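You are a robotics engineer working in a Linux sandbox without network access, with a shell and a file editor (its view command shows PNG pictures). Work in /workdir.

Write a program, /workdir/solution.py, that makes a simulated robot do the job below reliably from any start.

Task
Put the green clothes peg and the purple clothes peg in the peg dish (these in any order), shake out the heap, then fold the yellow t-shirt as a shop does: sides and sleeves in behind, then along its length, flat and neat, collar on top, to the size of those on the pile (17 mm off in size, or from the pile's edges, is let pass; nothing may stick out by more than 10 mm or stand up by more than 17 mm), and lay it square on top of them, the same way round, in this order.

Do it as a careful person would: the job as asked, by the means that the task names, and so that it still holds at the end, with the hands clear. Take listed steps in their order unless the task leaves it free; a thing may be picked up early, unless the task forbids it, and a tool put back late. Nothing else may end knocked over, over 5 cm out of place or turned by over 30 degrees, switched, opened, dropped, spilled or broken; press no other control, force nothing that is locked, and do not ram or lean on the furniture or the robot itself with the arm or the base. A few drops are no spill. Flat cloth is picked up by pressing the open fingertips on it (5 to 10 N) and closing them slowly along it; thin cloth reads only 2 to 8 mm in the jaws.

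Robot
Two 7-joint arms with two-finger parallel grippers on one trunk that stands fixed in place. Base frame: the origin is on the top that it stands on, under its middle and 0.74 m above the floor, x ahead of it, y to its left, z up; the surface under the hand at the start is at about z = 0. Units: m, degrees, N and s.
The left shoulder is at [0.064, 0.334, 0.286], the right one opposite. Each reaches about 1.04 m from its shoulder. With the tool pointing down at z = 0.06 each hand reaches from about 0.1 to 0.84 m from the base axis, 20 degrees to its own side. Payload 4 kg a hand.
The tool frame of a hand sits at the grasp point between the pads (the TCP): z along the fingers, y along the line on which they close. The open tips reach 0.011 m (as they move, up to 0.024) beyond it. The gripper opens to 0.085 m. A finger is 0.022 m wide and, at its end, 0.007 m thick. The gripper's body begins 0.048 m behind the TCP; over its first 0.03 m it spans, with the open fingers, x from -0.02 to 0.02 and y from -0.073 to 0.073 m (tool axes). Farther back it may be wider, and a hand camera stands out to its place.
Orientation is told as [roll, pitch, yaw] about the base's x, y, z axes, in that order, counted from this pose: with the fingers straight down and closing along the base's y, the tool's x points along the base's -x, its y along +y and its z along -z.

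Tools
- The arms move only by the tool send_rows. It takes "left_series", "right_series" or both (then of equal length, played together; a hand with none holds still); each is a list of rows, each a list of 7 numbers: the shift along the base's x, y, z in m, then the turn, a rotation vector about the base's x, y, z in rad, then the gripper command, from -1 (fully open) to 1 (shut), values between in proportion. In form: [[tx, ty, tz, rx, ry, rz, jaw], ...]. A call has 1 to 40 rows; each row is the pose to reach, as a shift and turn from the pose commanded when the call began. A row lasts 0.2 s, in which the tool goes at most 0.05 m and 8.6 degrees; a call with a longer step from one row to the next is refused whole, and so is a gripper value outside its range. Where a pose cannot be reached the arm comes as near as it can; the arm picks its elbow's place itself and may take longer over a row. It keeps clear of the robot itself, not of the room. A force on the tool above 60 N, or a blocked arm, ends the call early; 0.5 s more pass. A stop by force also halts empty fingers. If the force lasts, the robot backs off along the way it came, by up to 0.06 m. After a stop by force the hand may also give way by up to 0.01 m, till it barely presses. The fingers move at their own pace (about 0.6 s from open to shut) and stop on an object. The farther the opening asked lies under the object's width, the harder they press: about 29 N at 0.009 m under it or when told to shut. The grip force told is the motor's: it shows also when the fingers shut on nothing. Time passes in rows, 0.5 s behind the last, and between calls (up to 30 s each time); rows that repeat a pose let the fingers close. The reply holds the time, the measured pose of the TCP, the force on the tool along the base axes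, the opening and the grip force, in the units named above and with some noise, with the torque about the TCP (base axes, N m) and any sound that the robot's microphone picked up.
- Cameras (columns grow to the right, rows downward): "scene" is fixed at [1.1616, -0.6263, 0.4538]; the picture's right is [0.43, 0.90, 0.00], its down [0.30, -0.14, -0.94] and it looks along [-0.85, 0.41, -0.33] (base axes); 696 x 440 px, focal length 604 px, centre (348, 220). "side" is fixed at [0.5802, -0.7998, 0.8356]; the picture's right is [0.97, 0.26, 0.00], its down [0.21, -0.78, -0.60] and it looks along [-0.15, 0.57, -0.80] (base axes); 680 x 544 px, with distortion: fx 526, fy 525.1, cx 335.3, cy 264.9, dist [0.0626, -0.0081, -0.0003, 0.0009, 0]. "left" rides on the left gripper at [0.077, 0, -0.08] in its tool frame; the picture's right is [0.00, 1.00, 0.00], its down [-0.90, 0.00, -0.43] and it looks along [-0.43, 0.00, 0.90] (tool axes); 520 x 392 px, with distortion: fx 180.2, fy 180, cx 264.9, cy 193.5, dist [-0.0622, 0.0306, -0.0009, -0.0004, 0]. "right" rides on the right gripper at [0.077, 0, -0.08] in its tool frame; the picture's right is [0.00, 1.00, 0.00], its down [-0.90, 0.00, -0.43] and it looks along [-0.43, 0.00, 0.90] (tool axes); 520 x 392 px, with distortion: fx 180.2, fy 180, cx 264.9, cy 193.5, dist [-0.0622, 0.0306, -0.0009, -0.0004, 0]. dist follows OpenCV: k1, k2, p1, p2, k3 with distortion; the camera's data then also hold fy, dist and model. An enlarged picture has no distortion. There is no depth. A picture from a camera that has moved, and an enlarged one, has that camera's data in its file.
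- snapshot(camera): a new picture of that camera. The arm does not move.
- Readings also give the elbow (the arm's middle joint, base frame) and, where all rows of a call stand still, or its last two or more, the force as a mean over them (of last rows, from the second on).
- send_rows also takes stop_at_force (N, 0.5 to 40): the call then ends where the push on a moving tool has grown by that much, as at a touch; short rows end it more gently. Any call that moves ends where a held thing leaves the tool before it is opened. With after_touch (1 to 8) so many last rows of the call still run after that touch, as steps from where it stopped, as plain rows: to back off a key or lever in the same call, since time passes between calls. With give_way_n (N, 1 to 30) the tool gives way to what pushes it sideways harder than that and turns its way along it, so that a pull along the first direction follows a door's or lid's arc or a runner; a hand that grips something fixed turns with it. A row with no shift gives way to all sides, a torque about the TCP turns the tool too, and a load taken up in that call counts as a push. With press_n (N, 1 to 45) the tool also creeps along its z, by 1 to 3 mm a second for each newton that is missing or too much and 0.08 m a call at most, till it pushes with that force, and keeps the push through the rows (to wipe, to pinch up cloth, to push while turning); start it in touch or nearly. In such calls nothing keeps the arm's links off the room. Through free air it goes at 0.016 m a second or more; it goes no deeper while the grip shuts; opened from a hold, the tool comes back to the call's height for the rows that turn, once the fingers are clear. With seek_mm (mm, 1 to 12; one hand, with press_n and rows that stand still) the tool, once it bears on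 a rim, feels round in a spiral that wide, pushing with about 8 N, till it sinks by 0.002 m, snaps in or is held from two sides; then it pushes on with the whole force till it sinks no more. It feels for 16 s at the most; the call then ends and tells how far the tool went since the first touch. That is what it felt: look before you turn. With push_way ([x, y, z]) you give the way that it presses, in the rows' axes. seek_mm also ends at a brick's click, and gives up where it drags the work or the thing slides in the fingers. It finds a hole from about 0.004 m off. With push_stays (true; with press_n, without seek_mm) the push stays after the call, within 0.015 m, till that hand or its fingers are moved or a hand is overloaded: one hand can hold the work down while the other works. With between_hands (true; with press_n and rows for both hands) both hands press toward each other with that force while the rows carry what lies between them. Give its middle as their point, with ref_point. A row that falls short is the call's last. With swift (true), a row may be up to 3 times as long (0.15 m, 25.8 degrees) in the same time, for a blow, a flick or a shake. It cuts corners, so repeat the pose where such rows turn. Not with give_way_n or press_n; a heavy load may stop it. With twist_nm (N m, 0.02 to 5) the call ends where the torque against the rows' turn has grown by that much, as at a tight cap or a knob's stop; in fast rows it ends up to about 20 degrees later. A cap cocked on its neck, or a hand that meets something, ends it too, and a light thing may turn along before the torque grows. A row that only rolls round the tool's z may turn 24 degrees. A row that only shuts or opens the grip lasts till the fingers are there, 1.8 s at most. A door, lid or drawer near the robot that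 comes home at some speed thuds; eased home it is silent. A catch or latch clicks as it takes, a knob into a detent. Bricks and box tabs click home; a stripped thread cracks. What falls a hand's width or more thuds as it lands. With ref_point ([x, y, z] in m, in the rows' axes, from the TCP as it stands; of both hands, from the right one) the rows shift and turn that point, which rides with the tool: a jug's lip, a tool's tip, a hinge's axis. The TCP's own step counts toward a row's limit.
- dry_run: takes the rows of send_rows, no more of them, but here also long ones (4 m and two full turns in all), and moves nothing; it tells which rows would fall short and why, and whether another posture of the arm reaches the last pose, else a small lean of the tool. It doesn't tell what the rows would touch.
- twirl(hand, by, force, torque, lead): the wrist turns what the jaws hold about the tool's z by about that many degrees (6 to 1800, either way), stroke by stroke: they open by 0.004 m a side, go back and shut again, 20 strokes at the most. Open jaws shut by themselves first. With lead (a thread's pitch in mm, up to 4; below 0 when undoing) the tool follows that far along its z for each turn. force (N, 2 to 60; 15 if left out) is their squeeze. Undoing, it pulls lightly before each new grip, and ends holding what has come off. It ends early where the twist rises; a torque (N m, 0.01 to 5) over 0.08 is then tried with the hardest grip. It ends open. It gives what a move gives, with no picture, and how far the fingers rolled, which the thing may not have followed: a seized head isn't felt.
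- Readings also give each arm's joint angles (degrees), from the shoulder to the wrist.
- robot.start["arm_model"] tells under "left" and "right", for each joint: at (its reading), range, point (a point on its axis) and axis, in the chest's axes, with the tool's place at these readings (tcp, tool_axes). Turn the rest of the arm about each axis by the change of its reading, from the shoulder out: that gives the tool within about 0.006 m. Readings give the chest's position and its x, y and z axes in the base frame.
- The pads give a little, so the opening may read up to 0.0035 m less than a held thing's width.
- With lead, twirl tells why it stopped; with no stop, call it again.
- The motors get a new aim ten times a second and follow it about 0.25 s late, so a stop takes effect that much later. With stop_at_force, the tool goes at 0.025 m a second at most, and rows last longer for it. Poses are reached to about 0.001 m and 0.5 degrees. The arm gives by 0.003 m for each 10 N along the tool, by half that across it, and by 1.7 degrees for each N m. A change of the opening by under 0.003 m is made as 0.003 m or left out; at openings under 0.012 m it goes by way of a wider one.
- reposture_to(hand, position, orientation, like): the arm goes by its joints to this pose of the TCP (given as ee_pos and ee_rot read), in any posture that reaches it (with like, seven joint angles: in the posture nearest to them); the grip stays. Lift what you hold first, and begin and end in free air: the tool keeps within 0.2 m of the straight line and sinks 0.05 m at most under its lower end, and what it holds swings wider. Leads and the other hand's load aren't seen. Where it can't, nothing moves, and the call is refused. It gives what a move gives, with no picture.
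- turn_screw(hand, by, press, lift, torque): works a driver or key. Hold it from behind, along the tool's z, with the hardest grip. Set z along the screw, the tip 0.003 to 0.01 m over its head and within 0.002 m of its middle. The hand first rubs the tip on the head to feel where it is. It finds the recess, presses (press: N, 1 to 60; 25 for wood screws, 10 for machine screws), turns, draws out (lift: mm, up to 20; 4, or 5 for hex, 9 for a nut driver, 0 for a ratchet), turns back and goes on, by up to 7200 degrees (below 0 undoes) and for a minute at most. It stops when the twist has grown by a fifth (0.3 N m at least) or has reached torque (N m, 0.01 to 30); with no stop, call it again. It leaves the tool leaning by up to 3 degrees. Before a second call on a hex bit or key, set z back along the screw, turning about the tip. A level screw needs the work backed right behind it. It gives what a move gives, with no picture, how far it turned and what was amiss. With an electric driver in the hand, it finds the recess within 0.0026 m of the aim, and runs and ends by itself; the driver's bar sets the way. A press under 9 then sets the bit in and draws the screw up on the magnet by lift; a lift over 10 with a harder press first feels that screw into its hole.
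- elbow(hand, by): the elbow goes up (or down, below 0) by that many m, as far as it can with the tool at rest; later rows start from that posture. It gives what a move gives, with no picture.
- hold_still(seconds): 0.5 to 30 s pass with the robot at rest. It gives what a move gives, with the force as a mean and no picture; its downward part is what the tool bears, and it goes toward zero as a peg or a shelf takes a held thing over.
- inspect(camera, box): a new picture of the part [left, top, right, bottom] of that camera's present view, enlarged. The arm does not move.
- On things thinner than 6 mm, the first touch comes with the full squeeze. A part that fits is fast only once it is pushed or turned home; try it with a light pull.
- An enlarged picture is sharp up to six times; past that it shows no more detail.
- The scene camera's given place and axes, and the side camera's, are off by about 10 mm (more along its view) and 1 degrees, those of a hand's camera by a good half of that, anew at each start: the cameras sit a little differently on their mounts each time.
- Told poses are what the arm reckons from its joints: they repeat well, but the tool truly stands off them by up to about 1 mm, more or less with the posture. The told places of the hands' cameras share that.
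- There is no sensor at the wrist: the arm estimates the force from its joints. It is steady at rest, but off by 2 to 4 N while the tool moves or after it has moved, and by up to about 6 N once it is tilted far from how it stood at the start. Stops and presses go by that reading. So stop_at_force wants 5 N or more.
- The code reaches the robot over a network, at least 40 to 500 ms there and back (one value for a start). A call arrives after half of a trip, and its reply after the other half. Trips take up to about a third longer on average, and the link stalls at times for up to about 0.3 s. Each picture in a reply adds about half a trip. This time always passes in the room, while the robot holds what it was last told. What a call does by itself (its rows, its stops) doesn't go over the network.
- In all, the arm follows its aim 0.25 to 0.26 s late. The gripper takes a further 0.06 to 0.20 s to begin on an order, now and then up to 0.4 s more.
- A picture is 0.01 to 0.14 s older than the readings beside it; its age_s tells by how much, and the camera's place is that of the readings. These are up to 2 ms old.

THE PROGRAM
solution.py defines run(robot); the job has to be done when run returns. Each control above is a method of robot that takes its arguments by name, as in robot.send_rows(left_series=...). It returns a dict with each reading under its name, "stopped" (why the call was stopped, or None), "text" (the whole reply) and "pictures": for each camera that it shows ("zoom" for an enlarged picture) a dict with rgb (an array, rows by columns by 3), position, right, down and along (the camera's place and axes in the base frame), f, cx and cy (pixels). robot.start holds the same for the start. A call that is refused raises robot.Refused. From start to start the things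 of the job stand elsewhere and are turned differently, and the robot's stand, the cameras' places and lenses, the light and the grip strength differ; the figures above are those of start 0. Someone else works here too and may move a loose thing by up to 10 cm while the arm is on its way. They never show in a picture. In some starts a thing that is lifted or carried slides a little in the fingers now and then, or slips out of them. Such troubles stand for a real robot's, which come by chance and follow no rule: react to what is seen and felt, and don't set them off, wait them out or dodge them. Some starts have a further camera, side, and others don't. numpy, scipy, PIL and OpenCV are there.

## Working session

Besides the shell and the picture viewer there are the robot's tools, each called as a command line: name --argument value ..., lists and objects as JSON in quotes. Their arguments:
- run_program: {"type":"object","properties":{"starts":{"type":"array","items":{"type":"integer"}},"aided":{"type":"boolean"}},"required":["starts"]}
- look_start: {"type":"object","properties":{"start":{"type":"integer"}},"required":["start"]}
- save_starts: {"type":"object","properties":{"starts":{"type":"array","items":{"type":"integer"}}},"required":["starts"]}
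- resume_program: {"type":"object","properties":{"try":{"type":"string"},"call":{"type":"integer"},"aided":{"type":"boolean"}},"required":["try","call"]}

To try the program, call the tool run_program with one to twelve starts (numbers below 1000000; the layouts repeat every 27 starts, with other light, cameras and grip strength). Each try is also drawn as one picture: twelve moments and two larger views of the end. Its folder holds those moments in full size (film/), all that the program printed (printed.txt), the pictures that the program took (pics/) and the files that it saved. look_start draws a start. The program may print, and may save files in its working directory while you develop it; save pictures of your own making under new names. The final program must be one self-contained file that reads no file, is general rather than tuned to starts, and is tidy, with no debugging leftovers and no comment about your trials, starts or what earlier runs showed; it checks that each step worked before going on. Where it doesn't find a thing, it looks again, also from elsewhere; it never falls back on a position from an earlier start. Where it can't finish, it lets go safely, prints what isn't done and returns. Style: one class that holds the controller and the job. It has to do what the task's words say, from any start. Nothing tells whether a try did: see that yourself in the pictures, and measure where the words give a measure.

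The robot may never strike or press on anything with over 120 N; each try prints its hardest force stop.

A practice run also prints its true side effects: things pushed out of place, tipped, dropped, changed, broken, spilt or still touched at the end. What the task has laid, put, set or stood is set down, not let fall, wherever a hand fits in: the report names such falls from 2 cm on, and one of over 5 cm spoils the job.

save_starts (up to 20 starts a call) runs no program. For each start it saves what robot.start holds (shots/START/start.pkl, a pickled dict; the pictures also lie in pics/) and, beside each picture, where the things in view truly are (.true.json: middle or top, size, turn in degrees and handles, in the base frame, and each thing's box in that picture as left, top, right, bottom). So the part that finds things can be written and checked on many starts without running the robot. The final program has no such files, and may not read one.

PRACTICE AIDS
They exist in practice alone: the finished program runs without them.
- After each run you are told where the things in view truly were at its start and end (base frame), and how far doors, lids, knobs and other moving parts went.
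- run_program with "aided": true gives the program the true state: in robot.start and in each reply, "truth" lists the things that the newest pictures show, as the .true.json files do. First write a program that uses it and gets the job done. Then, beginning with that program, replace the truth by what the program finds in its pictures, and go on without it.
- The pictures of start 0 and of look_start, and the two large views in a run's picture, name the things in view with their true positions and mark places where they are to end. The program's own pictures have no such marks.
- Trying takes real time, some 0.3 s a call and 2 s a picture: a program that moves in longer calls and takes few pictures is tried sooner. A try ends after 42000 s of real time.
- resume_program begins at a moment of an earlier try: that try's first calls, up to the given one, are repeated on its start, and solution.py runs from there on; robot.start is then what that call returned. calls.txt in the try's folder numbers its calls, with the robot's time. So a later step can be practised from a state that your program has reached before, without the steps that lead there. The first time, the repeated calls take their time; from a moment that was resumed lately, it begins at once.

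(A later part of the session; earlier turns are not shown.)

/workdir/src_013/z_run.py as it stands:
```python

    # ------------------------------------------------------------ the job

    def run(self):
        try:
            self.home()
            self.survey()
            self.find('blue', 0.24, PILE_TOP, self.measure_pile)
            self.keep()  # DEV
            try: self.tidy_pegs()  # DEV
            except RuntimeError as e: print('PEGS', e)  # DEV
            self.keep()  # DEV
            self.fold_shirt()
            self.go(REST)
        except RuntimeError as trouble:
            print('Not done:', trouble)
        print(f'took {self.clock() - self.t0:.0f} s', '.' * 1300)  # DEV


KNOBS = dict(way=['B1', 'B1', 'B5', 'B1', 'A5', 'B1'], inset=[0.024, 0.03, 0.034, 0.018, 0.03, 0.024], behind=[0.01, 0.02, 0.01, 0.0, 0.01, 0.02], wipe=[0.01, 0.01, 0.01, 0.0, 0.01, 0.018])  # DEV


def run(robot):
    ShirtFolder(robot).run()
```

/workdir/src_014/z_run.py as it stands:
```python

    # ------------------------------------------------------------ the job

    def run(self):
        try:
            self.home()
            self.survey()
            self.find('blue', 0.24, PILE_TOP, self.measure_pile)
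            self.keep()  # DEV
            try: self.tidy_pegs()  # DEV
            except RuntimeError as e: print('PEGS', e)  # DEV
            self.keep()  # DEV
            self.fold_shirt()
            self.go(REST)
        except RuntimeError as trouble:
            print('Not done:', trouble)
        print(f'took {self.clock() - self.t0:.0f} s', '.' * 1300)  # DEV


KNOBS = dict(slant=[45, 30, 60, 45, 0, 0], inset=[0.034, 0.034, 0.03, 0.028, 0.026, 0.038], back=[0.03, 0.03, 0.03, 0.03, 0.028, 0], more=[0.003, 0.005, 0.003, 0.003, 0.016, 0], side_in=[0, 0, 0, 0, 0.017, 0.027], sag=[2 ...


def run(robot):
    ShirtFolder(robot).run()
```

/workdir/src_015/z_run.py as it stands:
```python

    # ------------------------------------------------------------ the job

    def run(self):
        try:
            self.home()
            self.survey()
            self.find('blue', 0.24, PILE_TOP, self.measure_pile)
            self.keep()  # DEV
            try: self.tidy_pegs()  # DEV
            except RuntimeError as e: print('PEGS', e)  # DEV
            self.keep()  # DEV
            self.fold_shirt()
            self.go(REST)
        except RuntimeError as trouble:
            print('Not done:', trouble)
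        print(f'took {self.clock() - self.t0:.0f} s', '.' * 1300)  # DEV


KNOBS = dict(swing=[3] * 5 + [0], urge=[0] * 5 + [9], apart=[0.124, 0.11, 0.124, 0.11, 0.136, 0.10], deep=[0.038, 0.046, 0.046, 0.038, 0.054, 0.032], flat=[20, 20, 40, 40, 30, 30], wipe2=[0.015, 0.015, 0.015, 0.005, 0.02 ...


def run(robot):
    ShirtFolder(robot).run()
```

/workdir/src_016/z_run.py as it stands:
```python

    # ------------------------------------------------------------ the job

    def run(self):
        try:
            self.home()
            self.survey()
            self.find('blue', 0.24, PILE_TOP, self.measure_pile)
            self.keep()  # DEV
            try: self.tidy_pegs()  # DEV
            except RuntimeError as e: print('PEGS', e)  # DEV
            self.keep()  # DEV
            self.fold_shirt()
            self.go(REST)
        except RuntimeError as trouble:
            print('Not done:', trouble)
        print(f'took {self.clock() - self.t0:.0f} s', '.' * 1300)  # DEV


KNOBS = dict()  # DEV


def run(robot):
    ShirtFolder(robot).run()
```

```bash
cd /workdir; ls; wc -l src/*.py; cat src/z_run.py
```

```text
dev
pics
runs
shots
solution.py
src
src_012
src_013
src_014
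src_015
src_016
src_017
start0
view
   59 src/a_head.py
  194 src/b_arms.py
  183 src/c_vision.py
  225 src/d_things.py
  331 src/e_job.py
  425 src/f_cloth.py
   43 src/y_dev.py
   62 src/z_run.py
 1522 total

    # ------------------------------------------------------------ the job

    def fold_shirt(self):
        """Takes the shirt from however it lies to the top of the pile."""
        self.plan_sites()
        if getattr(self, 'again', 0) > 1: raise KeyError('end of test')  # DEV
        if hasattr(self, 'again'): self.again += 1  # DEV
        outline, shirt = self.spread()
        if hasattr(self, 'again'): raise KeyError('end of test')  # DEV
        steps = min((steps_from(first) for first in (-1, 1)), key=lambda steps: self.total_effort(steps[:2], shirt))
        outline, shirt = self.fold_side(steps, outline, shirt)
        outline, shirt = self.fold_side(steps[1:], outline, shirt)
        outline, shirt = self.fold_length(outline, shirt)
        if self.knob('again', 0) and not hasattr(self, 'again'): self.again = 1; raise RuntimeError('test')  # DEV
        self.stack(outline, shirt)
        self.pat()
        self.check_pile()

    def tidy_shirt(self):
        """Folds the shirt onto the pile, from the beginning again if it gets out of shape."""
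        self.find('blue', 0.24, PILE_TOP, self.measure_pile)
        for tries_left in 2, 1, 0:
            try:
                return self.fold_shirt()
            except (RuntimeError, ValueError, IndexError) as trouble:
                self.say('TROUBLE', __import__('traceback').format_exc())  # DEV
                if not tries_left:
                    raise
                print(f'Beginning the shirt again: {trouble}.')
                self.withdraw()

    def withdraw(self):
        """Sets down whatever a hand still holds and takes both hands clear."""
        for hand in HANDS:
            if self.at[hand][6] < 0.001 and self.holds_cloth([hand]):
                self.move([{hand: self.above(self.at[hand], 0.004)}], stop_at_force=8)
                self.move([self.shifted([hand], gap=0.03)] * 3)
        self.go(REST)

    def run(self):
        todo = ['putting the pegs in the dish', 'folding the shirt onto the pile']
        try:
            self.home()
            self.survey()
            self.find('blue', 0.24, PILE_TOP, self.measure_pile)
            self.keep()  # DEV
            for step in self.tidy_pegs, self.tidy_shirt:
                step()
                todo.pop(0)
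        except Exception as trouble:
            self.say('TROUBLE', __import__('traceback').format_exc())  # DEV
            print(f'Not done: {" and ".join(todo)} ({trouble}).')
        self.withdraw()
        print(f'took {self.clock() - self.t0:.0f} s', '.' * 1300)  # DEV


KNOBS = dict(again=[0,0,0,0,0,1])  # DEV


def run(robot):
    ShirtFolder(robot).run()
```

```bash
cd /workdir; cat src/f_cloth.py
```

```text
    # ------------------------------------------------------------ cloth in the hands

    def top_at(self, grip, gap, margin=0.003):
        """The height of what lies under the cloth where fingers so far open come down on a grip."""
        fingers = outer(grip, along(np.array([0, -gap / 2]) + CORNERS[[0, 1, 2, 3, 0]] * (0.022, gap + 0.016), 0.01))
        knuckles = outer(grip, np.array([0, -gap / 2]) + CORNERS * (0.03, gap + 0.06))
        if box_distance(self.pile, PILE, np.vstack([fingers, knuckles])).min() < margin:
            return PILE_TOP
        return BOARD_TOP if box_distance(self.board, BOARD, fingers).min() < margin else 0.0

    def above(self, p, z):
        """The pose with its fingertips at height z over what lies under the cloth there."""
        return resting(p, z + self.top_at(np.array([*(p[:2] + toward(p[5] + 90) * p[6] / 2), p[5] + 90]), p[6]))

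    def cleared(self, grips, inset=INSET):
        """The grips, moved into the cloth till the fingers stand on the counter and clear of the board."""
        return [next((shifted for shifted in (moved(grip, 0, y) for y in np.arange(0, 0.06, 0.002))
                      if self.on_counter(shifted[:2]) and not self.top_at(shifted, inset + 0.01, 0.006)), grip) for grip in grips]

    def holds_cloth(self, hands):
        return all(self.reading[hand + '_finger_gap'] > 0.0009 for hand in hands)

    def lies_as_seen(self, hand, grip, outline):
        """Whether the hand above a grip sees the cloth's edge where the outline has it."""
        cells = raster(grip, 0.09, 0.001)
        colour, seen = self.view(self.picture(hand), cells, self.top_at(grip, INSET) + 0.005)
        cloth = closed(opened(tinted(colour, 'yellow'), 2), 4)
        off = ndimage.distance_transform_edt(cloth) + ndimage.distance_transform_edt(~cloth)
        near = outline[np.linalg.norm(outline - outer(grip, (0, -0.02)), axis=1) < 0.035]
        column, row = np.int32((near - cells[0, 0]) * 1000).T
        off = off[row, column][seen[row, column]]
        self.say('edge', hand, len(off), np.median(off) if len(off) else None)  # DEV
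        return len(off) < 5 or np.median(off) < 11

    def pinch(self, path, grips, outline, inset=INSET, tilt=0):
        """Takes the cloth at the start of a path: the outer finger, lower by `tilt`, gathers its edge against the inner one."""
        own = {hand: min(grips, key=lambda grip: np.linalg.norm(grip[:2] - p[:2])) for hand, p in path[0].items()}
        gap = inset + 0.01
        start = ease({hand: changed(p, xy=outer(own[hand], (0, -gap / 3)), lean=toward(own[hand][2]) * tilt)
                      for hand, p in path[0].items()}, True)[1]

        def jaws(opening, up):
            return {hand: resting(changed(p, xy=outer(own[hand], (0, -opening / 2 - 0.001)), gap=opening),
                                  self.top_at(own[hand], gap) + up)
                    for hand, p in start.items()}

        self.home()
        if not (self.approach([jaws(gap, 0)] + path[1:], 0.08, gap)
                and all(self.lies_as_seen(hand, grip, outline) for hand, grip in own.items())):
            return False
        if self.move([ease(jaws(gap, 0.03))[1]]) and self.move([jaws(gap, 0)] * 2, 0.012):
            self.move([jaws(gap * part, 0) for part in (0.7, 0.4, 0.15, 0, 0)])
            if self.holds_cloth(own):
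                return True
        self.move([jaws(gap, 0.006)] * 2 + [jaws(gap, 0.06)], 0.03)
        return False

    def release(self, hands, way, z, wipe=0.01, gap=0.024):
        """Opens the fingers, strokes the edge that they held toward the heading `way`, presses it down to z and rises."""
        apart, level = {}, {}
        for hand in hands:
            p = self.at[hand]
            out = np.r_[toward(way + wrap(2 * (p[5] + 90 - way)) / 2), 0]
            apart[hand] = resting(changed(p, out * gap / 2, gap=gap), p[2])
            level[hand] = changed(apart[hand], out * wipe, lean=(0, 0))
        level = ease(level, True)[1]
        down = {hand: self.above(p, z) for hand, p in level.items()}
        level = {hand: changed(p, z=max(p[2], down[hand][2])) for hand, p in level.items()}
        self.move([apart, apart, level, down], 0.02, persist=1)
        self.move([ease(self.shifted(hands, (0, 0, rise)))[1] for rise in (0.03, 0.08)], 0.03, persist=1)

    # ------------------------------------------------------------ seeing the shirt

    def shirt_in(self, picture, z):
        """The shirt's outline, its hem if that shows, and whether its print shows. None unless it is all in view."""
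        cells = raster(self.places['yellow'], 0.42, 0.001)
        colour, seen = self.view(picture, cells, z)
        yellow = largest(closed(opened(tinted(colour, 'yellow') & self.on_counter(cells, -0.1), 3), 4))
        if yellow.sum() < 8000:
            return None
        hull = cv2.fillConvexPoly(np.zeros(seen.shape, 'u1'), cv2.convexHull(cv2.findNonZero(np.uint8(yellow))), 1) > 0
        printed = opened((tinted(colour, 'green') | tinted(colour, 'blue') | tinted(colour, 'red')) & hull
                         & ((box_distance(self.board, BOARD, cells) > 0.01) | (z > PILE_TOP)), 2)
        mask = ndimage.binary_fill_holes(largest(closed(yellow | printed, 4)))
        self.places['yellow'] = np.array(cv2.minEnclosingCircle(np.float32(cells[mask]))[0])
        if (ndimage.binary_dilation(mask, iterations=3) & ~seen).any():
            return None
        outline = outline_of(mask, cells)
        self.dev_view(colour, cells, outline); self.last = picture  # DEV
        return outline, find_hem(outline, colour, cells), (printed & mask).sum() > 100

    def see_shirt(self, half, z=0.005):
        if 'yellow' in self.places and box_distance(self.pile, PILE, self.places['yellow']) < 0:
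            z = PILE_TOP + 0.02
        return self.find('yellow', half, z, lambda picture: self.shirt_in(picture, z))

    def misfit(self, outline, shirt, edge):
        """How far from the outline the points of an edge lie that are not beyond the counter."""
        points = outer(shirt, edge)
        return np.abs(depth_in(outline, points[self.on_counter(points)]))

    def follow(self, shirt, edge):
        """Looks at the shirt, which should lie about in this frame and have this edge. Gives its outline and its frame."""
        self.places['yellow'] = outer(shirt, (edge.min(0) + edge.max(0)) / 2)
        outline = self.see_shirt(*((0.18, 0.012) if edge is PACKET else (0.28, 0.005)))[0]
        body = body_of(edge)
        shirt = fit_edges(outline, shirt, body[self.on_counter(outer(shirt, body))])
        self.dev_frame(shirt, edge); self.say('follow', shirt, np.percentile(self.misfit(outline, shirt, body), (50, 90, 100)), np.int32(sides_of(outline, shirt, edge[:, 1].min() + 0.02, 0.39)[::2].T * 1000).tolist()); self.keep()  # DEV
        return outline, shirt

    # ------------------------------------------------------------ finding room for the shirt

    def clearance(self, points):
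        """How far points on the counter are from the board and from the robot's feet."""
        return np.min([box_distance(self.board, BOARD, points), *(np.linalg.norm(points - foot, axis=-1) - 0.05 for foot in FEET)], 0)

    def crowding(self, step, origins, angle):
        """A cost for the room that the shirt and the fingers lack in a step, for frames at these origins and one heading."""
        area = raster((0, 0.22), 0.24, 0.04).reshape(-1, 2)
        area = np.vstack([step.edge[::3], area[depth_in(step.edge, area) > 0.015]])
        fingers = np.vstack([outer(np.array(grip), CORNERS * (0.022, 0.046) - (0, 0.016)) for grip in step.grips])
        area, fingers = (origins[:, None] + outer(np.array([0, 0, angle]), points) for points in (area, fingers))
        margin = np.minimum(self.clearance(fingers), 0.008 - box_distance(self.counter, self.counter_size, fingers)).min(1)
        cost = (160 * np.maximum(box_distance(self.counter, self.counter_size, area), 0).mean(1)
                + 50 * np.maximum(0.012 - self.clearance(area).min(1), 0) + np.interp(margin, [-1, 0.004, 0.024], [150, 0.7, 0]))
        if step.hang:       # the hands pass along two lines, which have to keep away from the robot's feet
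            lines = [(side * step.hang[0] / 2, y) for side in (-1, 1) for y in np.arange(-0.03, step.hang[1] + 0.05, 0.03)]
            lines = origins[:, None] + outer(np.array([0, 0, angle]), lines)
            cost += 40 * np.maximum(0.125 - np.linalg.norm(lines[:, :, None] - FEET, axis=-1).min((1, 2)), 0)
        return cost

    def rough_effort(self, step, origins, angle):
        """A quick guess at `effort`, for frames at these origins and one heading."""
        grips = [moved(np.array([0, 0, angle]), *grip) for grip in step.grips]
        inward = (grips[1] - grips[0])[:2]
        lean = unit(inward) * 14 * (np.linalg.norm(inward) < 0.2)
        pair = np.array([pose(outer(grip, (0, -0.015)), 0, grip[2], 0, lean * side) for grip, side in zip(grips, (1, -1))])
        pairs = pair + np.c_[origins, np.zeros((len(origins), 5))][:, None]
        cost = self.crowding(step, origins, angle) + 20 * handiness(pairs)
        if step is LAY:
            cost += 5 * handiness(pairs + [*toward(angle) * LENGTH, 0.42, 0, 0, 0, 0])
        return cost

    def effort(self, step, shirt):
        """How hard a step is with the shirt in this frame: 0 where it is easy."""
        grips, outward = [moved(shirt, *grip) for grip in step.grips], 0
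        if step is LAY:
            cost = share([track[5::2] for track in lay_tracks(grips, moved(shirt, 0, INSET), *LAY.hang)], firm=())[0]
        else:
            cost, path = self.plan_stack(grips) if step is STACK else share([track[::2] for track in fold_tracks(grips, outer(shirt, step.crease))])
            outward = sum(max(-p[3:5] @ toward(grips[0][2]), 0) for p in path[0].values())
        return cost - step.usual + outward / 8 + self.crowding(step, shirt[None, :2], shirt[2])[0]

    def total_effort(self, steps, shirt, limit=np.inf):
        """The effort of the first step, and of each later one or of sliding the shirt for it. Counts up to a limit."""
        cost = self.effort(steps[0], shirt)
        for step in steps[1:]:
            if cost < limit:
                crowded = self.crowding(step, shirt[None, :2], shirt[2])[0] > SLIDE
                cost += SLIDE if crowded else min(self.effort(step, shirt), SLIDE)
        return cost

    def places_for(self, steps, near=None):
        """For each heading the frame that promises best for these steps, with a rough cost and the cost of sliding it there."""
        middle, found = steps[0].edge.mean(0), []
        radius, most = np.linalg.norm(steps[0].edge - middle, axis=1).max(), 180 if near is None else 150 if steps[0] is STACK else 60
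        centres = raster((0.4, 0), 0.45, 0.0125).reshape(-1, 2)
        centres = centres[(self.clearance(centres) > 0.09) & self.on_counter(centres, 0.07) & (centres[:, 0] > 0.12)]
        away = np.linalg.norm(centres - ((0.38, 0) if near is None else outer(near, middle)), axis=1)
        for turn in range(-most, min(most + 1, 180), 15):
            angle = turn + (0 if near is None else near[2])
            origins = centres - outer(np.array([0, 0, angle]), middle)
            travel = away / 3 if near is None else (away + radius * np.radians(abs(turn))) / 0.3
            few = np.argsort(self.crowding(steps[0], origins, angle) + travel)[:400:2]
            cost = self.rough_effort(steps[0], origins[few], angle) + travel[few]
            few, cost = few[np.argsort(cost)[:60]], np.sort(cost)[:60]
            cost += sum(np.minimum(self.rough_effort(step, origins[few], angle), SLIDE) for step in steps[1:])
            k = few[cost.argmin()]
            found.append((cost.min(), travel[k], np.array([*origins[k], angle])))
        return sorted(found, key=lambda place: place[0])

    def plan_sites(self):
        """Notes where the shirt could be laid to be folded, and where it could first be drawn out, with their costs."""
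        self.sites = []
        places = [(rough, site, steps) for steps in ([LAY] + steps_from(first) for first in (-1, 1))
                  for rough, _, site in self.places_for(steps)]
        for rough, site, steps in sorted(places, key=lambda place: place[0])[:24]:
            limit = min([found[0] for found in self.sites] + [12]) + 2.5
            if not any(np.allclose(site, found[1]) for found in self.sites):
                cost = self.total_effort(steps, site, limit)
                self.sites += [(cost, site)] * bool(cost < limit)
        self.sites.sort(key=lambda found: found[0])
        self.drapes = [(rough + min(cost - self.sites[0][0] + (wrap(site[2] - drape[2]) / 80) ** 2 for cost, site in self.sites), drape)
                       for rough, _, drape in self.places_for([DRAPE])]
        self.say('sites', [(round(c, 2), s.round(3).tolist()) for c, s in self.sites])  # DEV

    def plan_slide(self, edge, shirt, goal, floor=0.0):
        """Cost and path for sliding the shirt from its frame to another."""
        frames = slide_frames(edge, shirt, goal)
        room = [self.clearance(outer(frame, edge)).min() for frame in frames]
        cost, path = share(slide_tracks(edge, frames, floor), firm=range(len(frames)) if edge is PACKET else ())
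        return cost / 2 + 50 * max(min(room[0], 0.008) - min(room), 0), path

    def slide(self, path):
        """Presses the fingertips on the shirt and takes it along a path."""
        (z, gap), *_ = (p[[2, 6]] for p in path[0].values())
        path = [{hand: resting(p, z) for hand, p in poses.items()} for poses in path]
        self.home()
        if self.approach(path, 0.07, gap) and self.move(path[:1], 0.015):
            self.move(path, 0.012)
        self.move([ease(self.shifted(path[0], z=z + 0.08))[1]], 0.02)

    def make_room(self, steps, outline, shirt, failures):
        """Slides the shirt on if the first of these steps is hard here, or has failed here. Gives its outline and its frame."""
        for _ in range(3):
            here = self.effort(steps[0], shirt) + 0.6 * failures
            self.say('effort', here, self.crowding(steps[0], shirt[None, :2], shirt[2]))  # DEV
            if here < SLIDE:
                break
            best = self.total_effort(steps, shirt) + 0.6 * failures - 0.2, None, None
            for rough, travel, goal in self.places_for(steps, shirt)[:12]:
                cost = travel + self.total_effort(steps, goal, best[0] - travel)
                if cost < best[0] and travel > 0.08:
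                    more, path = self.plan_slide(steps[0].edge, shirt, goal)
                    best = min(best, (cost + more, path, goal), key=lambda found: found[0])
            self.say('slide', best[0], shirt, best[2])  # DEV
            if best[1] is None:
                break
            self.slide(best[1])
            (outline, shirt), failures = self.follow(best[2], steps[0].edge), 0
        return outline, shirt

    # ------------------------------------------------------------ spreading the shirt

    def plan_lay(self, step, grips, shunned):
        """Path, grips and site of the easiest way to draw the shirt out. No path if the grips are hard to reach."""
        if step is LAY:
            options = [(cost, grips, moved(site, 0, INSET)) for cost, site in self.sites]
        else:
            options = [(cost + 2 * swap, grips[::-1] if swap else grips, site) for swap in (0, 1) for cost, site in self.drapes]
        best = 20, None, None, None
        for cost, grips, site in sorted(options, key=lambda option: option[0]):
            cost += 3 * sum(np.allclose(site, other) for other in shunned)
            if cost < min(best[0], 12):
                more, path = share(lay_tracks(grips, site, *step.hang))
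                best = min(best, (cost + more, path, grips, site), key=lambda found: found[0])
        self.say('lay', best[0], best[2], best[3])  # DEV
        if best[1] and ease({hand: changed(p, lean=(0, 0)) for hand, p in best[1][0].items()}, True)[0] < 1.2:
            return best[1:]
        return None, None, None

    def draw_out(self, step, path, site):
        """Lifts the pinched shirt, pulls it taut, shakes it if it was crumpled and draws it out. False if the arms got stuck."""
        lifted = self.move(path[1:4], 0.04, persist=1) and self.holds_cloth(HANDS)
        across = unit(path[3]['left'][:2] - path[3]['right'][:2])

        def apart(poses, span):
            middle = (poses['left'][:2] + poses['right'][:2]) / 2
            poses = {hand: changed(poses[hand], xy=middle + across * side * span / 2, lean=(0, 0)) for hand, side in zip(HANDS, (1, -1))}
            return ease({hand: changed(p, z=max(p[2], self.above(p, 0.005)[2])) for hand, p in poses.items()})[1]

        if lifted:
            self.move([apart(path[3], step.hang[0] + 0.012)], 0.02, stop_at_force=5)
        span = np.linalg.norm(self.at['left'][:2] - self.at['right'][:2]) - 0.012
        self.say('span', span + 0.012)  # DEV
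        top = apart(path[3], span)
        self.move([top])
        if lifted and step is DRAPE:
            down = {hand: changed(p, (*-toward(site[2]) * 0.04, -0.07)) for hand, p in top.items()}
            self.move([down, top] * 3 + [top] * 2, swift=True)
        self.dev_shot(top['left'][:3] / 2 + top['right'][:3] / 2 - [0, 0, 0.22], 0.65)  # DEV
        laid = self.move([apart(poses, span) for poses in path[5:-1]], 0.035, persist=2)
        self.release(HANDS, site[2] + 180, 0.004, 0.025)
        self.places['yellow'] = outer(site, (0, 0.45 * step.hang[1]))
        return laid

    def fetch(self, outline, goal):
        """Pulls the shirt with one hand a stretch toward a place where both hands reach it."""
        tip = outline[np.linalg.norm(outline - goal, axis=1).argmin()]
        grip = min(self.cleared(tip_grips(outline, 0)), key=lambda grip: np.linalg.norm(grip[:2] - tip))
        way = unit(goal - grip[:2]) * np.clip(np.linalg.norm(goal - grip[:2]), 0.08, 0.2)
        cost, path = share([[pose(grip[:2] + way * k, z, grip[2]) for k, z in ((0, 0), (0.2, 0.03), (1, 0.03), (1, 0.005))]])
        self.say('fetch', cost, grip, way)  # DEV
        if cost < 3 and self.pinch(path, [grip], outline, INSET + 0.004):
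            self.move(path[1:], 0.03, persist=1)
            self.release(path[0], grip[2] + 180, 0.004, 0.025)
            self.places['yellow'] = self.places['yellow'] + way / 2

    def spread(self):
        """Shakes the shirt out and lays it flat, face down. Gives its outline and its frame."""
        goal, done, shunned = outer(self.sites[0][1], (0, LENGTH / 2)), [], []
        for attempt in range(10):
            outline, hem, face_up = self.see_shirt(0.3 if attempt else 0.2)
            shirt, slack = fit_shirt(outline), 0.013 + 0.003 * done.count('hem')
            off, sleeves = self.misfit(outline, shirt, body_of(SHIRT)), self.misfit(outline, shirt, SHIRT).max()
            self.say('shirt', shirt, 'body', np.percentile(off, (50, 90, 100)), 'sleeves', sleeves, 'hem', hem is not None, 'up', face_up, sorted(DEBUG)[:2]); DEBUG.clear()  # DEV
            self.dev_frame(shirt, SHIRT); self.keep()  # DEV
            if not face_up and np.percentile(off, 90) < slack and off.max() < 2.5 * slack and sleeves < 0.09:
                return outline, shirt
            if np.percentile(off, 70) < 0.02:
                hem = stretch_between(outline, *outer(shirt, [(-HEM / 2, 0), (HEM / 2, 0)]))
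            holds = [(DRAPE, tip_grips(outline, done.count('tips') // 2 + rank), INSET + 0.004) for rank in range(4)]
            if 'tips' in done and hem is not None and len(hem) > 100:
                holds.insert(0, (LAY, hem_grips(outline, hem)[::-1 if face_up else 1], INSET))
            for step, grips, inset in holds[:1 if np.linalg.norm(outline.mean(0) - goal) > 0.2 else None]:
                path, grips, site = self.plan_lay(step, self.cleared(grips, inset), shunned)
                if path:
                    done.append('hem' if step is LAY else 'tips')
                    if self.pinch(path, grips, outline, inset) and not self.draw_out(step, path, site):
                        shunned.append(site)
                    break
            else:
                self.fetch(outline, goal)
        raise RuntimeError('the shirt does not lie flat')

    # ------------------------------------------------------------ folding it

    def fold(self, grips, crease, outline, tilt, z):
        """Pinches the cloth, carries it over a crease and lets it go. False if it could not be taken."""
        cost, path = share(fold_tracks(grips, crease))
        self.say('fold', cost, grips)  # DEV
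        if cost > 4 or not self.pinch(path, grips, outline, 0.022, tilt):
            return False
        self.move(path[1:], 0.035, persist=1)
        self.release(path[0], grips[0][2], z)
        return True

    def expect(self, outline, shirt, edge, slack, name):
        if np.percentile(self.misfit(outline, shirt, body_of(edge)), 85) > slack:
            raise RuntimeError(f'the shirt is out of shape after folding {name}')

    def fold_side(self, steps, outline, shirt):
        """Folds one side and its sleeve in. Gives the new outline and frame."""
        side, second = np.sign(steps[0].crease[0]), steps[1] is DOUBLE

        def unfolded():
            return [grip for grip in self.cleared(side_grips(outline, shirt, side)) if side * inner(shirt, grip[:2])[0] > CREASE + 0.008]

        for failures in range(5):
            outline, shirt = self.make_room(steps, outline, shirt, failures)
            other = np.median(sides_of(outline, shirt, 0.03, 0.38)[:, int(side < 0)]) if second else -side * CREASE
            line = side * (CREASE - 0.001) + np.clip(other + side * CREASE, -0.008, 0.008)
            self.say('side', side, line)  # DEV
            if unfolded():
                self.fold(unfolded(), outer(shirt, (line, 0)), outline, 0, 0.003 + 0.002 * second)
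                outline, shirt = self.follow(shirt, steps[1].edge)
            if not unfolded():
                self.expect(outline, shirt, steps[1].edge, 0.024, 'a side in')
                return outline, shirt
        raise RuntimeError('a side of the shirt cannot be folded in')

    def fold_length(self, outline, shirt):
        """Folds the hem up behind the collar. Gives the new outline and frame."""
        for failures in range(5):
            outline, shirt = self.make_room([DOUBLE, STACK], outline, shirt, failures)
            y = inner(shirt, outline)[:, 1]
            line = y.max() - (LENGTH - WAIST)
            self.say('strip', np.percentile(y, 4), y.max(), line)  # DEV
            if self.fold(self.cleared(end_grips(outline, shirt, DOUBLE, 0.022)), outer(shirt, (0, line)), outline, 3, 0.005):
                outline, shirt = self.follow(shirt, PACKET)
                self.say('folded', inner(shirt, outline).min(0), inner(shirt, outline).max(0))  # DEV
                self.dev_stereo(0.02)  # DEV
                if np.ptp(inner(shirt, outline)[:, 1]) < LENGTH - 0.03:
                    self.expect(outline, shirt, PACKET, 0.024, 'it along its length')
                    return outline, shirt
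            outline, shirt = self.follow(shirt, DOUBLE.edge)
        raise RuntimeError('the shirt cannot be folded along its length')

    # ------------------------------------------------------------ laying it on the pile

    def plan_stack(self, grips):
        """Cost and path of the easiest way to take the folded shirt by its fold and turn it over onto the pile."""
        goal, turn = outer(self.pile, (0, DEEP + 0.014 - PILE[1] / 2)), wrap(self.pile[2] + 180 - grips[0][2])
        return min((share(hang_tracks(grips, goal, way)) for way in turn + np.array([0, -360, 360]) if abs(way) < 210),
                   key=lambda found: found[0])

    def turn_over(self, path, shirt):
        """Carries the pinched shirt over the pile and lays it down. If a hand loses it, puts it back and gives False."""
        for start, end in (1, 2), (2, len(path) - 5):
            self.move(path[start:end], 0.035, persist=1)
            if not self.holds_cloth(HANDS):
                self.move(path[end - 1:0:-1] + [{hand: resting(p, 0.008) for hand, p in path[0].items()}], 0.035, persist=1)
                self.release(HANDS, shirt[2] + 180, 0.005)
                return False
        self.dev_shot(path[-6]['left'][:3] / 2 + path[-6]['right'][:3] / 2 - [0, 0, 0.12], 0.45)  # DEV
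        self.move(path[-5:], 0.03, persist=1)
        self.release(HANDS, self.pile[2] + 180, 0.004, 0.018)
        self.places['yellow'] = self.pile[:2]
        return True

    def stack(self, outline, shirt):
        """Lays the folded shirt on the pile, collar up."""
        self.find('blue', 0.24, PILE_TOP, self.measure_pile)
        for failures in range(5):
            outline, shirt = self.make_room([STACK], outline, shirt, failures)
            grips = end_grips(outline, shirt, STACK, DEEP)
            cost, path = self.plan_stack(grips)
            self.say('packet', shirt, np.ptp(inner(shirt, outline), axis=0), cost); self.keep()  # DEV
            if self.pinch(path, grips, outline, DEEP, 10) and self.turn_over(path, shirt):
                return
            outline, shirt = self.follow(shirt, PACKET)
            self.expect(outline, shirt, PACKET, 0.024, 'it and lifting it')
        raise RuntimeError('the folded shirt cannot be taken up')

    def pat(self):
        """Presses the shirt on the pile flat with the open fingertips where it is thickest."""
        spots = (-0.064, 0), (-0.064, -0.048), (0, -0.048), (0.064, -0.048), (0.064, 0)
        track = [pose(outer(self.pile, spot), PILE_TOP + z, self.pile[2], OPEN) for spot in spots for z in (0.05, 0.007)]
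        path = [{hand: resting(p, p[2]) for hand, p in poses.items()} for poses in share([track], firm=range(len(track)))[1]]
        self.home()
        if self.approach(path, 0.04, OPEN):
            for up, down in zip(path[::2], path[1::2]):
                self.move([up, down, down, up], 0.025)

    def check_pile(self):
        """Looks whether the shirt lies front up on the pile, with its edges over the pile's."""
        outline, _, face_up = self.see_shirt(0.18)
        sides, y = sides_of(outline, self.pile, -0.08, 0.06), inner(self.pile, outline)[:, 1]
        edges = np.array([np.median(sides, 0), [np.percentile(y, 5), y.max()]]) * [-1, 1] - np.array(PILE)[:, None] / 2
        self.say('placed', edges.ravel(), face_up, np.int32(sides[::2].T * 1000).tolist(), inner(self.pile, outline).min(0), inner(self.pile, outline).max(0)); self.keep()  # DEV
        self.dev_stereo(PILE_TOP + 0.025)  # DEV
        if not face_up or np.abs(edges).max() > 0.02:
            raise RuntimeError('the shirt does not lie square on the pile')
        print(f'The shirt lies on the pile, its edges within {1000 * np.abs(edges).max():.0f} mm of the others.')
```

```bash
cd /workdir; cat src/a_head.py src/b_arms.py
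```

```text
"""Puts two pegs in their dish, spreads a heaped t-shirt, folds it and lays it on the pile."""
import itertools
import re
from collections import namedtuple

import cv2
import numpy as np
from scipy import ndimage
from scipy.optimize import least_squares
from scipy.spatial.transform import Rotation
DEBUG = []  # DEV


# ---------------------------------------------------------------- plane geometry

CORNERS = np.array([[-1, -1], [1, -1], [1, 1], [-1, 1]]) / 2


def unit(v):
    return np.asarray(v, float) / max(np.linalg.norm(v), 1e-9)


def heading(v):
    return np.degrees(np.arctan2(v[1], v[0]))


def toward(angle):
    return np.array([np.cos(np.radians(angle)), np.sin(np.radians(angle))])


def wrap(angle):
    return (angle + 180) % 360 - 180


def outer(frame, points):
    """From a frame (x, y, heading of its y axis) to the base."""
    return frame[:2] + np.asarray(points, float) @ [toward(frame[2] - 90), toward(frame[2])]


def inner(frame, points):
    """From the base to a frame."""
    return (np.asarray(points, float) - frame[:2]) @ np.transpose([toward(frame[2] - 90), toward(frame[2])])


def moved(frame, x=0.0, y=0.0, turn=0.0):
    return np.array([*outer(frame, (x, y)), frame[2] + turn])


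def box_distance(frame, size, points):
    """How far points lie outside a rectangle round the frame's origin; below 0 inside."""
    over = np.abs(inner(frame, points)) - np.asarray(size) / 2
    return np.linalg.norm(np.maximum(over, 0), axis=-1) + np.minimum(over.max(-1), 0)


def tight_box(points):
    """Frame and size of the least rectangle round points, its y axis along the longer side."""
    centre, size, turn = cv2.minAreaRect(np.float32(points * 1000))
    return np.array([*np.divide(centre, 1000), turn + 90 * (size[0] < size[1])]), np.sort(size) / 1000


# ---------------------------------------------------------------- the arms
# A pose is [fingertip x, y, z, lean toward x, lean toward y, yaw, opening], in m and degrees.

HANDS = ('left', 'right')
SHOULDER = {'left': np.array([0.06, 0.33, 0.286]), 'right': np.array([0.06, -0.33, 0.286])}
UPPER_ARM, FOREARM, HAND = 0.421, 0.314, 0.333
OPEN = 0.085
LENS = np.array([0.077, 0, -0.091])     # a hand's camera, in tool axes from the open fingertips
# Balls (x, y, z, radius) that enclose a hand, in tool axes from the fingertips, and the trunk.
HAND_BALLS = np.array([[0, 0, -0.035, 0.022], [0, 0.032, -0.08, 0.026], [0, -0.032, -0.08, 0.026],
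                       [0, 0, -0.125, 0.042], [0, 0, -0.18, 0.045], [0, 0, -0.25, 0.047], [0, 0, -0.325, 0.058],
                       [0.08, 0, -0.108, 0.028], [-0.055, 0.025, -0.175, 0.024], [-0.055, -0.025, -0.175, 0.024]])
TRUNK_BALLS = np.array([[-0.1 * z, 0, z, 0.058 if z < 0.1 else 0.038] for z in np.arange(0.03, 0.9, 0.06)]
                       + [[0.06, y, z, 0.05 if z < 0.2 else 0.062]
                          for y in (-0.33, 0.33) for z in (0.04, 0.12, 0.2, 0.286)])
LEANS = np.array([(x, y) for x in range(-48, 49, 6) for y in range(-48, 49, 6) if np.hypot(x, y) < 50]
                 + [toward(angle) * lean for angle in range(0, 360, 15) for lean in (56, 64)])


def pose(xy, z, closing, gap=0.0, lean=(0, 0)):
    """A pose whose fingers close along the heading `closing`."""
    return np.array([xy[0], xy[1], z, lean[0], lean[1], closing - 90, gap], float)


def changed(p, shift=(0, 0, 0), **new):
    p = p.copy()
    p[:3] += shift
    for name, value in new.items():
        p[dict(xy=slice(0, 2), z=2, lean=slice(3, 5), yaw=5, gap=6)[name]] = value
    return p


REST = {'left': pose((0.40, 0.30), 0.34, 270, OPEN), 'right': pose((0.40, -0.30), 0.34, 270, OPEN)}
ASIDE = {'left': changed(REST['left'], xy=(0.30, 0.42)), 'right': changed(REST['right'], xy=(0.30, -0.42))}


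def turn_of(p):
    zero = np.zeros(p.shape[:-1])
    return (Rotation.from_rotvec(np.stack([p[..., 4], -p[..., 3], zero], -1), degrees=True)
            * Rotation.from_rotvec(np.stack([zero, zero, p[..., 5]], -1), degrees=True))


def tool_axes(p):
    return turn_of(p).as_matrix() * [-1, 1, -1]


def tip_reach(gap):
    """How far the fingertips stand beyond the TCP at this opening."""
    return np.interp(gap, [0, 0.02, 0.04, 0.06, OPEN], [0.0243, 0.0236, 0.0215, 0.0179, 0.011])


def tcp_of(p):
    return p[:3] - tool_axes(p)[:, 2] * tip_reach(p[6])


def resting(p, z):
    """The pose raised or lowered till the lowest corner of its fingertips is at height z."""
    return changed(p, z=z + np.abs(tool_axes(p)[2, :2]) @ [0.011, p[6] / 2 + 0.004])


def roll_of(hand, p):
    """The wrist's roll from the middle of its range."""
    return p[..., 5] - 180 - heading((p[..., :2] - SHOULDER[hand][:2]).T)


def shortfall(lack):
    """What is lacking, and a little for coming close to lacking something."""
    return np.maximum(lack, 0) + 0.06 * np.clip(lack + 0.02, 0, 0.02)


def overlap(a, b):
    """By how much two sets of balls lack their clearance."""
    apart = np.linalg.norm(a[..., :, None, :3] - b[..., None, :, :3], axis=-1) - a[..., :, None, 3] - b[..., None, :, 3]
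    return shortfall(0.02 - apart.min((-1, -2)))


def arm_model(hand, poses):
    """How far each pose is from what the arm can do (m), and the balls that enclose the arm there."""
    axes, shoulder = tool_axes(poses), SHOULDER[hand]
    wrist = poses[:, :3] - HAND * axes[:, :, 2]
    out = wrist - shoulder
    far, level = np.linalg.norm(out, axis=1), np.hypot(out[:, 0], out[:, 1]) + 1e-9
    pitch = np.arctan2(out[:, 2], level) + np.arccos(
        np.clip((far ** 2 + UPPER_ARM ** 2 - FOREARM ** 2) / (2 * far * UPPER_ARM), -1, 1))
    elbow = shoulder + UPPER_ARM * np.c_[out[:, :2] * (np.cos(pitch) / level)[:, None], np.sin(pitch)]
    forearm = (wrist - elbow) / np.linalg.norm(wrist - elbow, axis=1)[:, None]
    bend = np.degrees(np.arccos(np.clip((forearm * axes[:, :, 2]).sum(1), -1, 1)))
    hinge = np.cross(forearm, axes[:, :, 2])
    hinge *= (np.sign(hinge[:, 1] * out[:, 0] - hinge[:, 0] * out[:, 1]) / (np.linalg.norm(hinge, axis=1) + 1e-9))[:, None]
    roll = np.degrees(np.arccos(np.clip(-(hinge * axes[:, :, 1]).sum(1), -1, 1)))
    links = [wrist + (elbow - wrist) * k for k in (0.25, 0.5, 0.75, 1)] + [elbow + (shoulder - elbow) * k for k in (0.2, 0.4, 0.6)]
    centres = np.concatenate([poses[:, None, :3] + HAND_BALLS[:, :3] @ axes.transpose(0, 2, 1), np.stack(links, 1)], 1)
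    radii = np.r_[HAND_BALLS[:, 3], 0.045, 0.045, 0.048, 0.06, 0.048, 0.048, 0.048]
    balls = np.concatenate([centres, np.broadcast_to(radii[:, None], centres.shape[:2] + (1,))], 2)
    lack = np.array([far - 0.714, 0.26 - far, 0.138 - level, 0.002 * (bend - 108), 0.002 * (12 - bend),
                     0.002 * (roll - 160), 0.002 * (np.hypot(*poses[:, 3:5].T) - 54), 0.012 - (centres[:, 1:, 2] - radii[1:]).min(1)])
    return shortfall(lack).sum(0) + 2.5 * overlap(balls, TRUNK_BALLS), balls


def ease(poses, firm=False):
    """Cost and poses with the least leans that let the hands be there together. Firm: keep both fingertips level."""
    best = {}
    for hand, p in poses.items():
        tries = np.tile(p, (len(LEANS), 1))
        tries[:, 3:5] += LEANS @ [toward(p[5] + 90), toward(p[5])]
        lack, balls = arm_model(hand, tries)
        cost = 40 * lack + (1 + firm) * (np.hypot(*LEANS.T) / 400 + (LEANS ** 2).sum(1) / 20000) + firm * np.abs(LEANS[:, 0]) / 15
        keep = np.argsort(cost)[:40]
        best[hand] = tries[keep], cost[keep], balls[keep]
    if len(best) == 1:
        return best[hand][1][0], {hand: best[hand][0][0]}
    (left, left_cost, left_balls), (right, right_cost, right_balls) = best['left'], best['right']
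    cost = left_cost[:, None] + right_cost
    if overlap(left_balls[0], right_balls[0]):
        cost += 40 * overlap(left_balls[:, None], right_balls[None])
    i, j = np.unravel_index(cost.argmin(), cost.shape)
    return cost[i, j], {'left': left[i], 'right': right[j]}


def between(path, step=0.04, turn=10):
    """A path (a list of poses by hand) cut into steps."""
    dense = [path[0]]
    for a, b in zip(path, path[1:]):
        count = 1 + int(max(max(np.linalg.norm(b[h][:3] - a[h][:3]) / step,
                                np.linalg.norm(b[h][3:6] - a[h][3:6]) / turn) for h in a))
        dense += [{h: a[h] + (b[h] - a[h]) * k / count for h in a} for k in range(1, count + 1)]
    return dense


def strain(path):
    """By how much the arms fall short or come too near each other at each step along a path."""
    dense = between(path)
    arms = [arm_model(hand, np.array([step[hand] for step in dense])) for hand in dense[0]]
    return sum(arm[0] for arm in arms) + (overlap(arms[0][1], arms[1][1]) if len(arms) > 1 else 0)


def share(tracks, hands=HANDS, firm=(0,), flips=(0, 180)):
    """Cost and path of the easiest way to give each track (a list of poses) to a hand."""
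    best = np.inf, None
    for names in itertools.permutations(hands, len(tracks)):
        for turns in itertools.product(flips, repeat=len(tracks)):
            given = {hand: np.array(track) for hand, track in zip(names, tracks)}
            for (hand, track), turn in zip(given.items(), turns):
                roll = roll_of(hand, track[0])
                track[:, 5] += wrap(roll + turn) - roll
            roll = [np.abs(roll_of(hand, track)).max() for hand, track in given.items()]
            far = sum(np.linalg.norm(track[0, :3] - SHOULDER[hand]) for hand, track in given.items())
            cost, path = sum(roll) / 5000 + (max(roll) > 175) * 100 + far / 5 * (len(tracks) == 1), []
            for k in range(len(tracks[0])):
                if cost >= best[0]:
                    break
                more, poses = ease({hand: track[k] for hand, track in given.items()}, k in firm)
                cost, path = cost + more, path + [poses]
            else:
                best = min(best, (cost + 40 * strain(path).max(), path), key=lambda found: found[0])
    return best


def handiness(pairs):
    """Roughly how far the two arms are from being at each of many pairs of poses, the better way round (m)."""
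    arms = {(hand, k, turn): arm_model(hand, pairs[:, k] + [0, 0, 0, 0, 0, turn, 0])
            for hand, k, turn in itertools.product(HANDS, (0, 1), (0, 180))}
    ways = [(arms['left', k, a], arms['right', 1 - k, b]) for k, a, b in itertools.product((0, 1), (0, 180), (0, 180))]
    return np.min([left[0] + right[0] + overlap(left[1], right[1]) for left, right in ways], 0)


def carry(track):
    """Cost and path of the easiest way for one hand to follow a track while what it holds stays level."""
    best = np.inf, None
    for hand, turn in itertools.product(HANDS, (0, 180)):
        poses = np.array(track)
        poses[:, 5] += wrap(roll_of(hand, poses[0]) + turn) - roll_of(hand, poses[0])
        tries = np.repeat(poses[:, None], len(LEANS), 1)
        for p in tries:
            p[:, 3:5] = LEANS @ [toward(p[0, 5] + 90), toward(p[0, 5])] / 2
        roll = np.abs(roll_of(hand, poses)).max()
        cost = (sum(40 * arm_model(hand, p)[0] for p in tries) + np.hypot(*LEANS.T) / 400 + np.abs(LEANS[:, 0]) / 200
                + roll / 5000 + (roll > 165) * 100)
        best = min(best, (cost.min(), [{hand: p} for p in tries[:, cost.argmin()]]), key=lambda found: found[0])
    return best


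def viewpoints(hand, point, distance):
    """Poses from which the clear part of the hand's picture is centred on a point, and how awkward each is."""
    out = heading(point[:2] - SHOULDER[hand][:2])
    poses = np.array([pose((0, 0), 0, out + yaw + 90, OPEN, toward(out) * tilt + toward(out + yaw + 180) * 8)
                      for yaw in range(30, 331, 15) for tilt in range(-24, 50, 4)])
    axes = tool_axes(poses)
    sight = axes @ unit([-0.14, 0, 1])
    poses[:, :3] = point - distance * sight - axes @ LENS
    lack, balls = arm_model(hand, poses)
    return poses, 40 * lack + np.degrees(np.arccos(np.clip(-sight[:, 2], -1, 1))) / 100, balls
```

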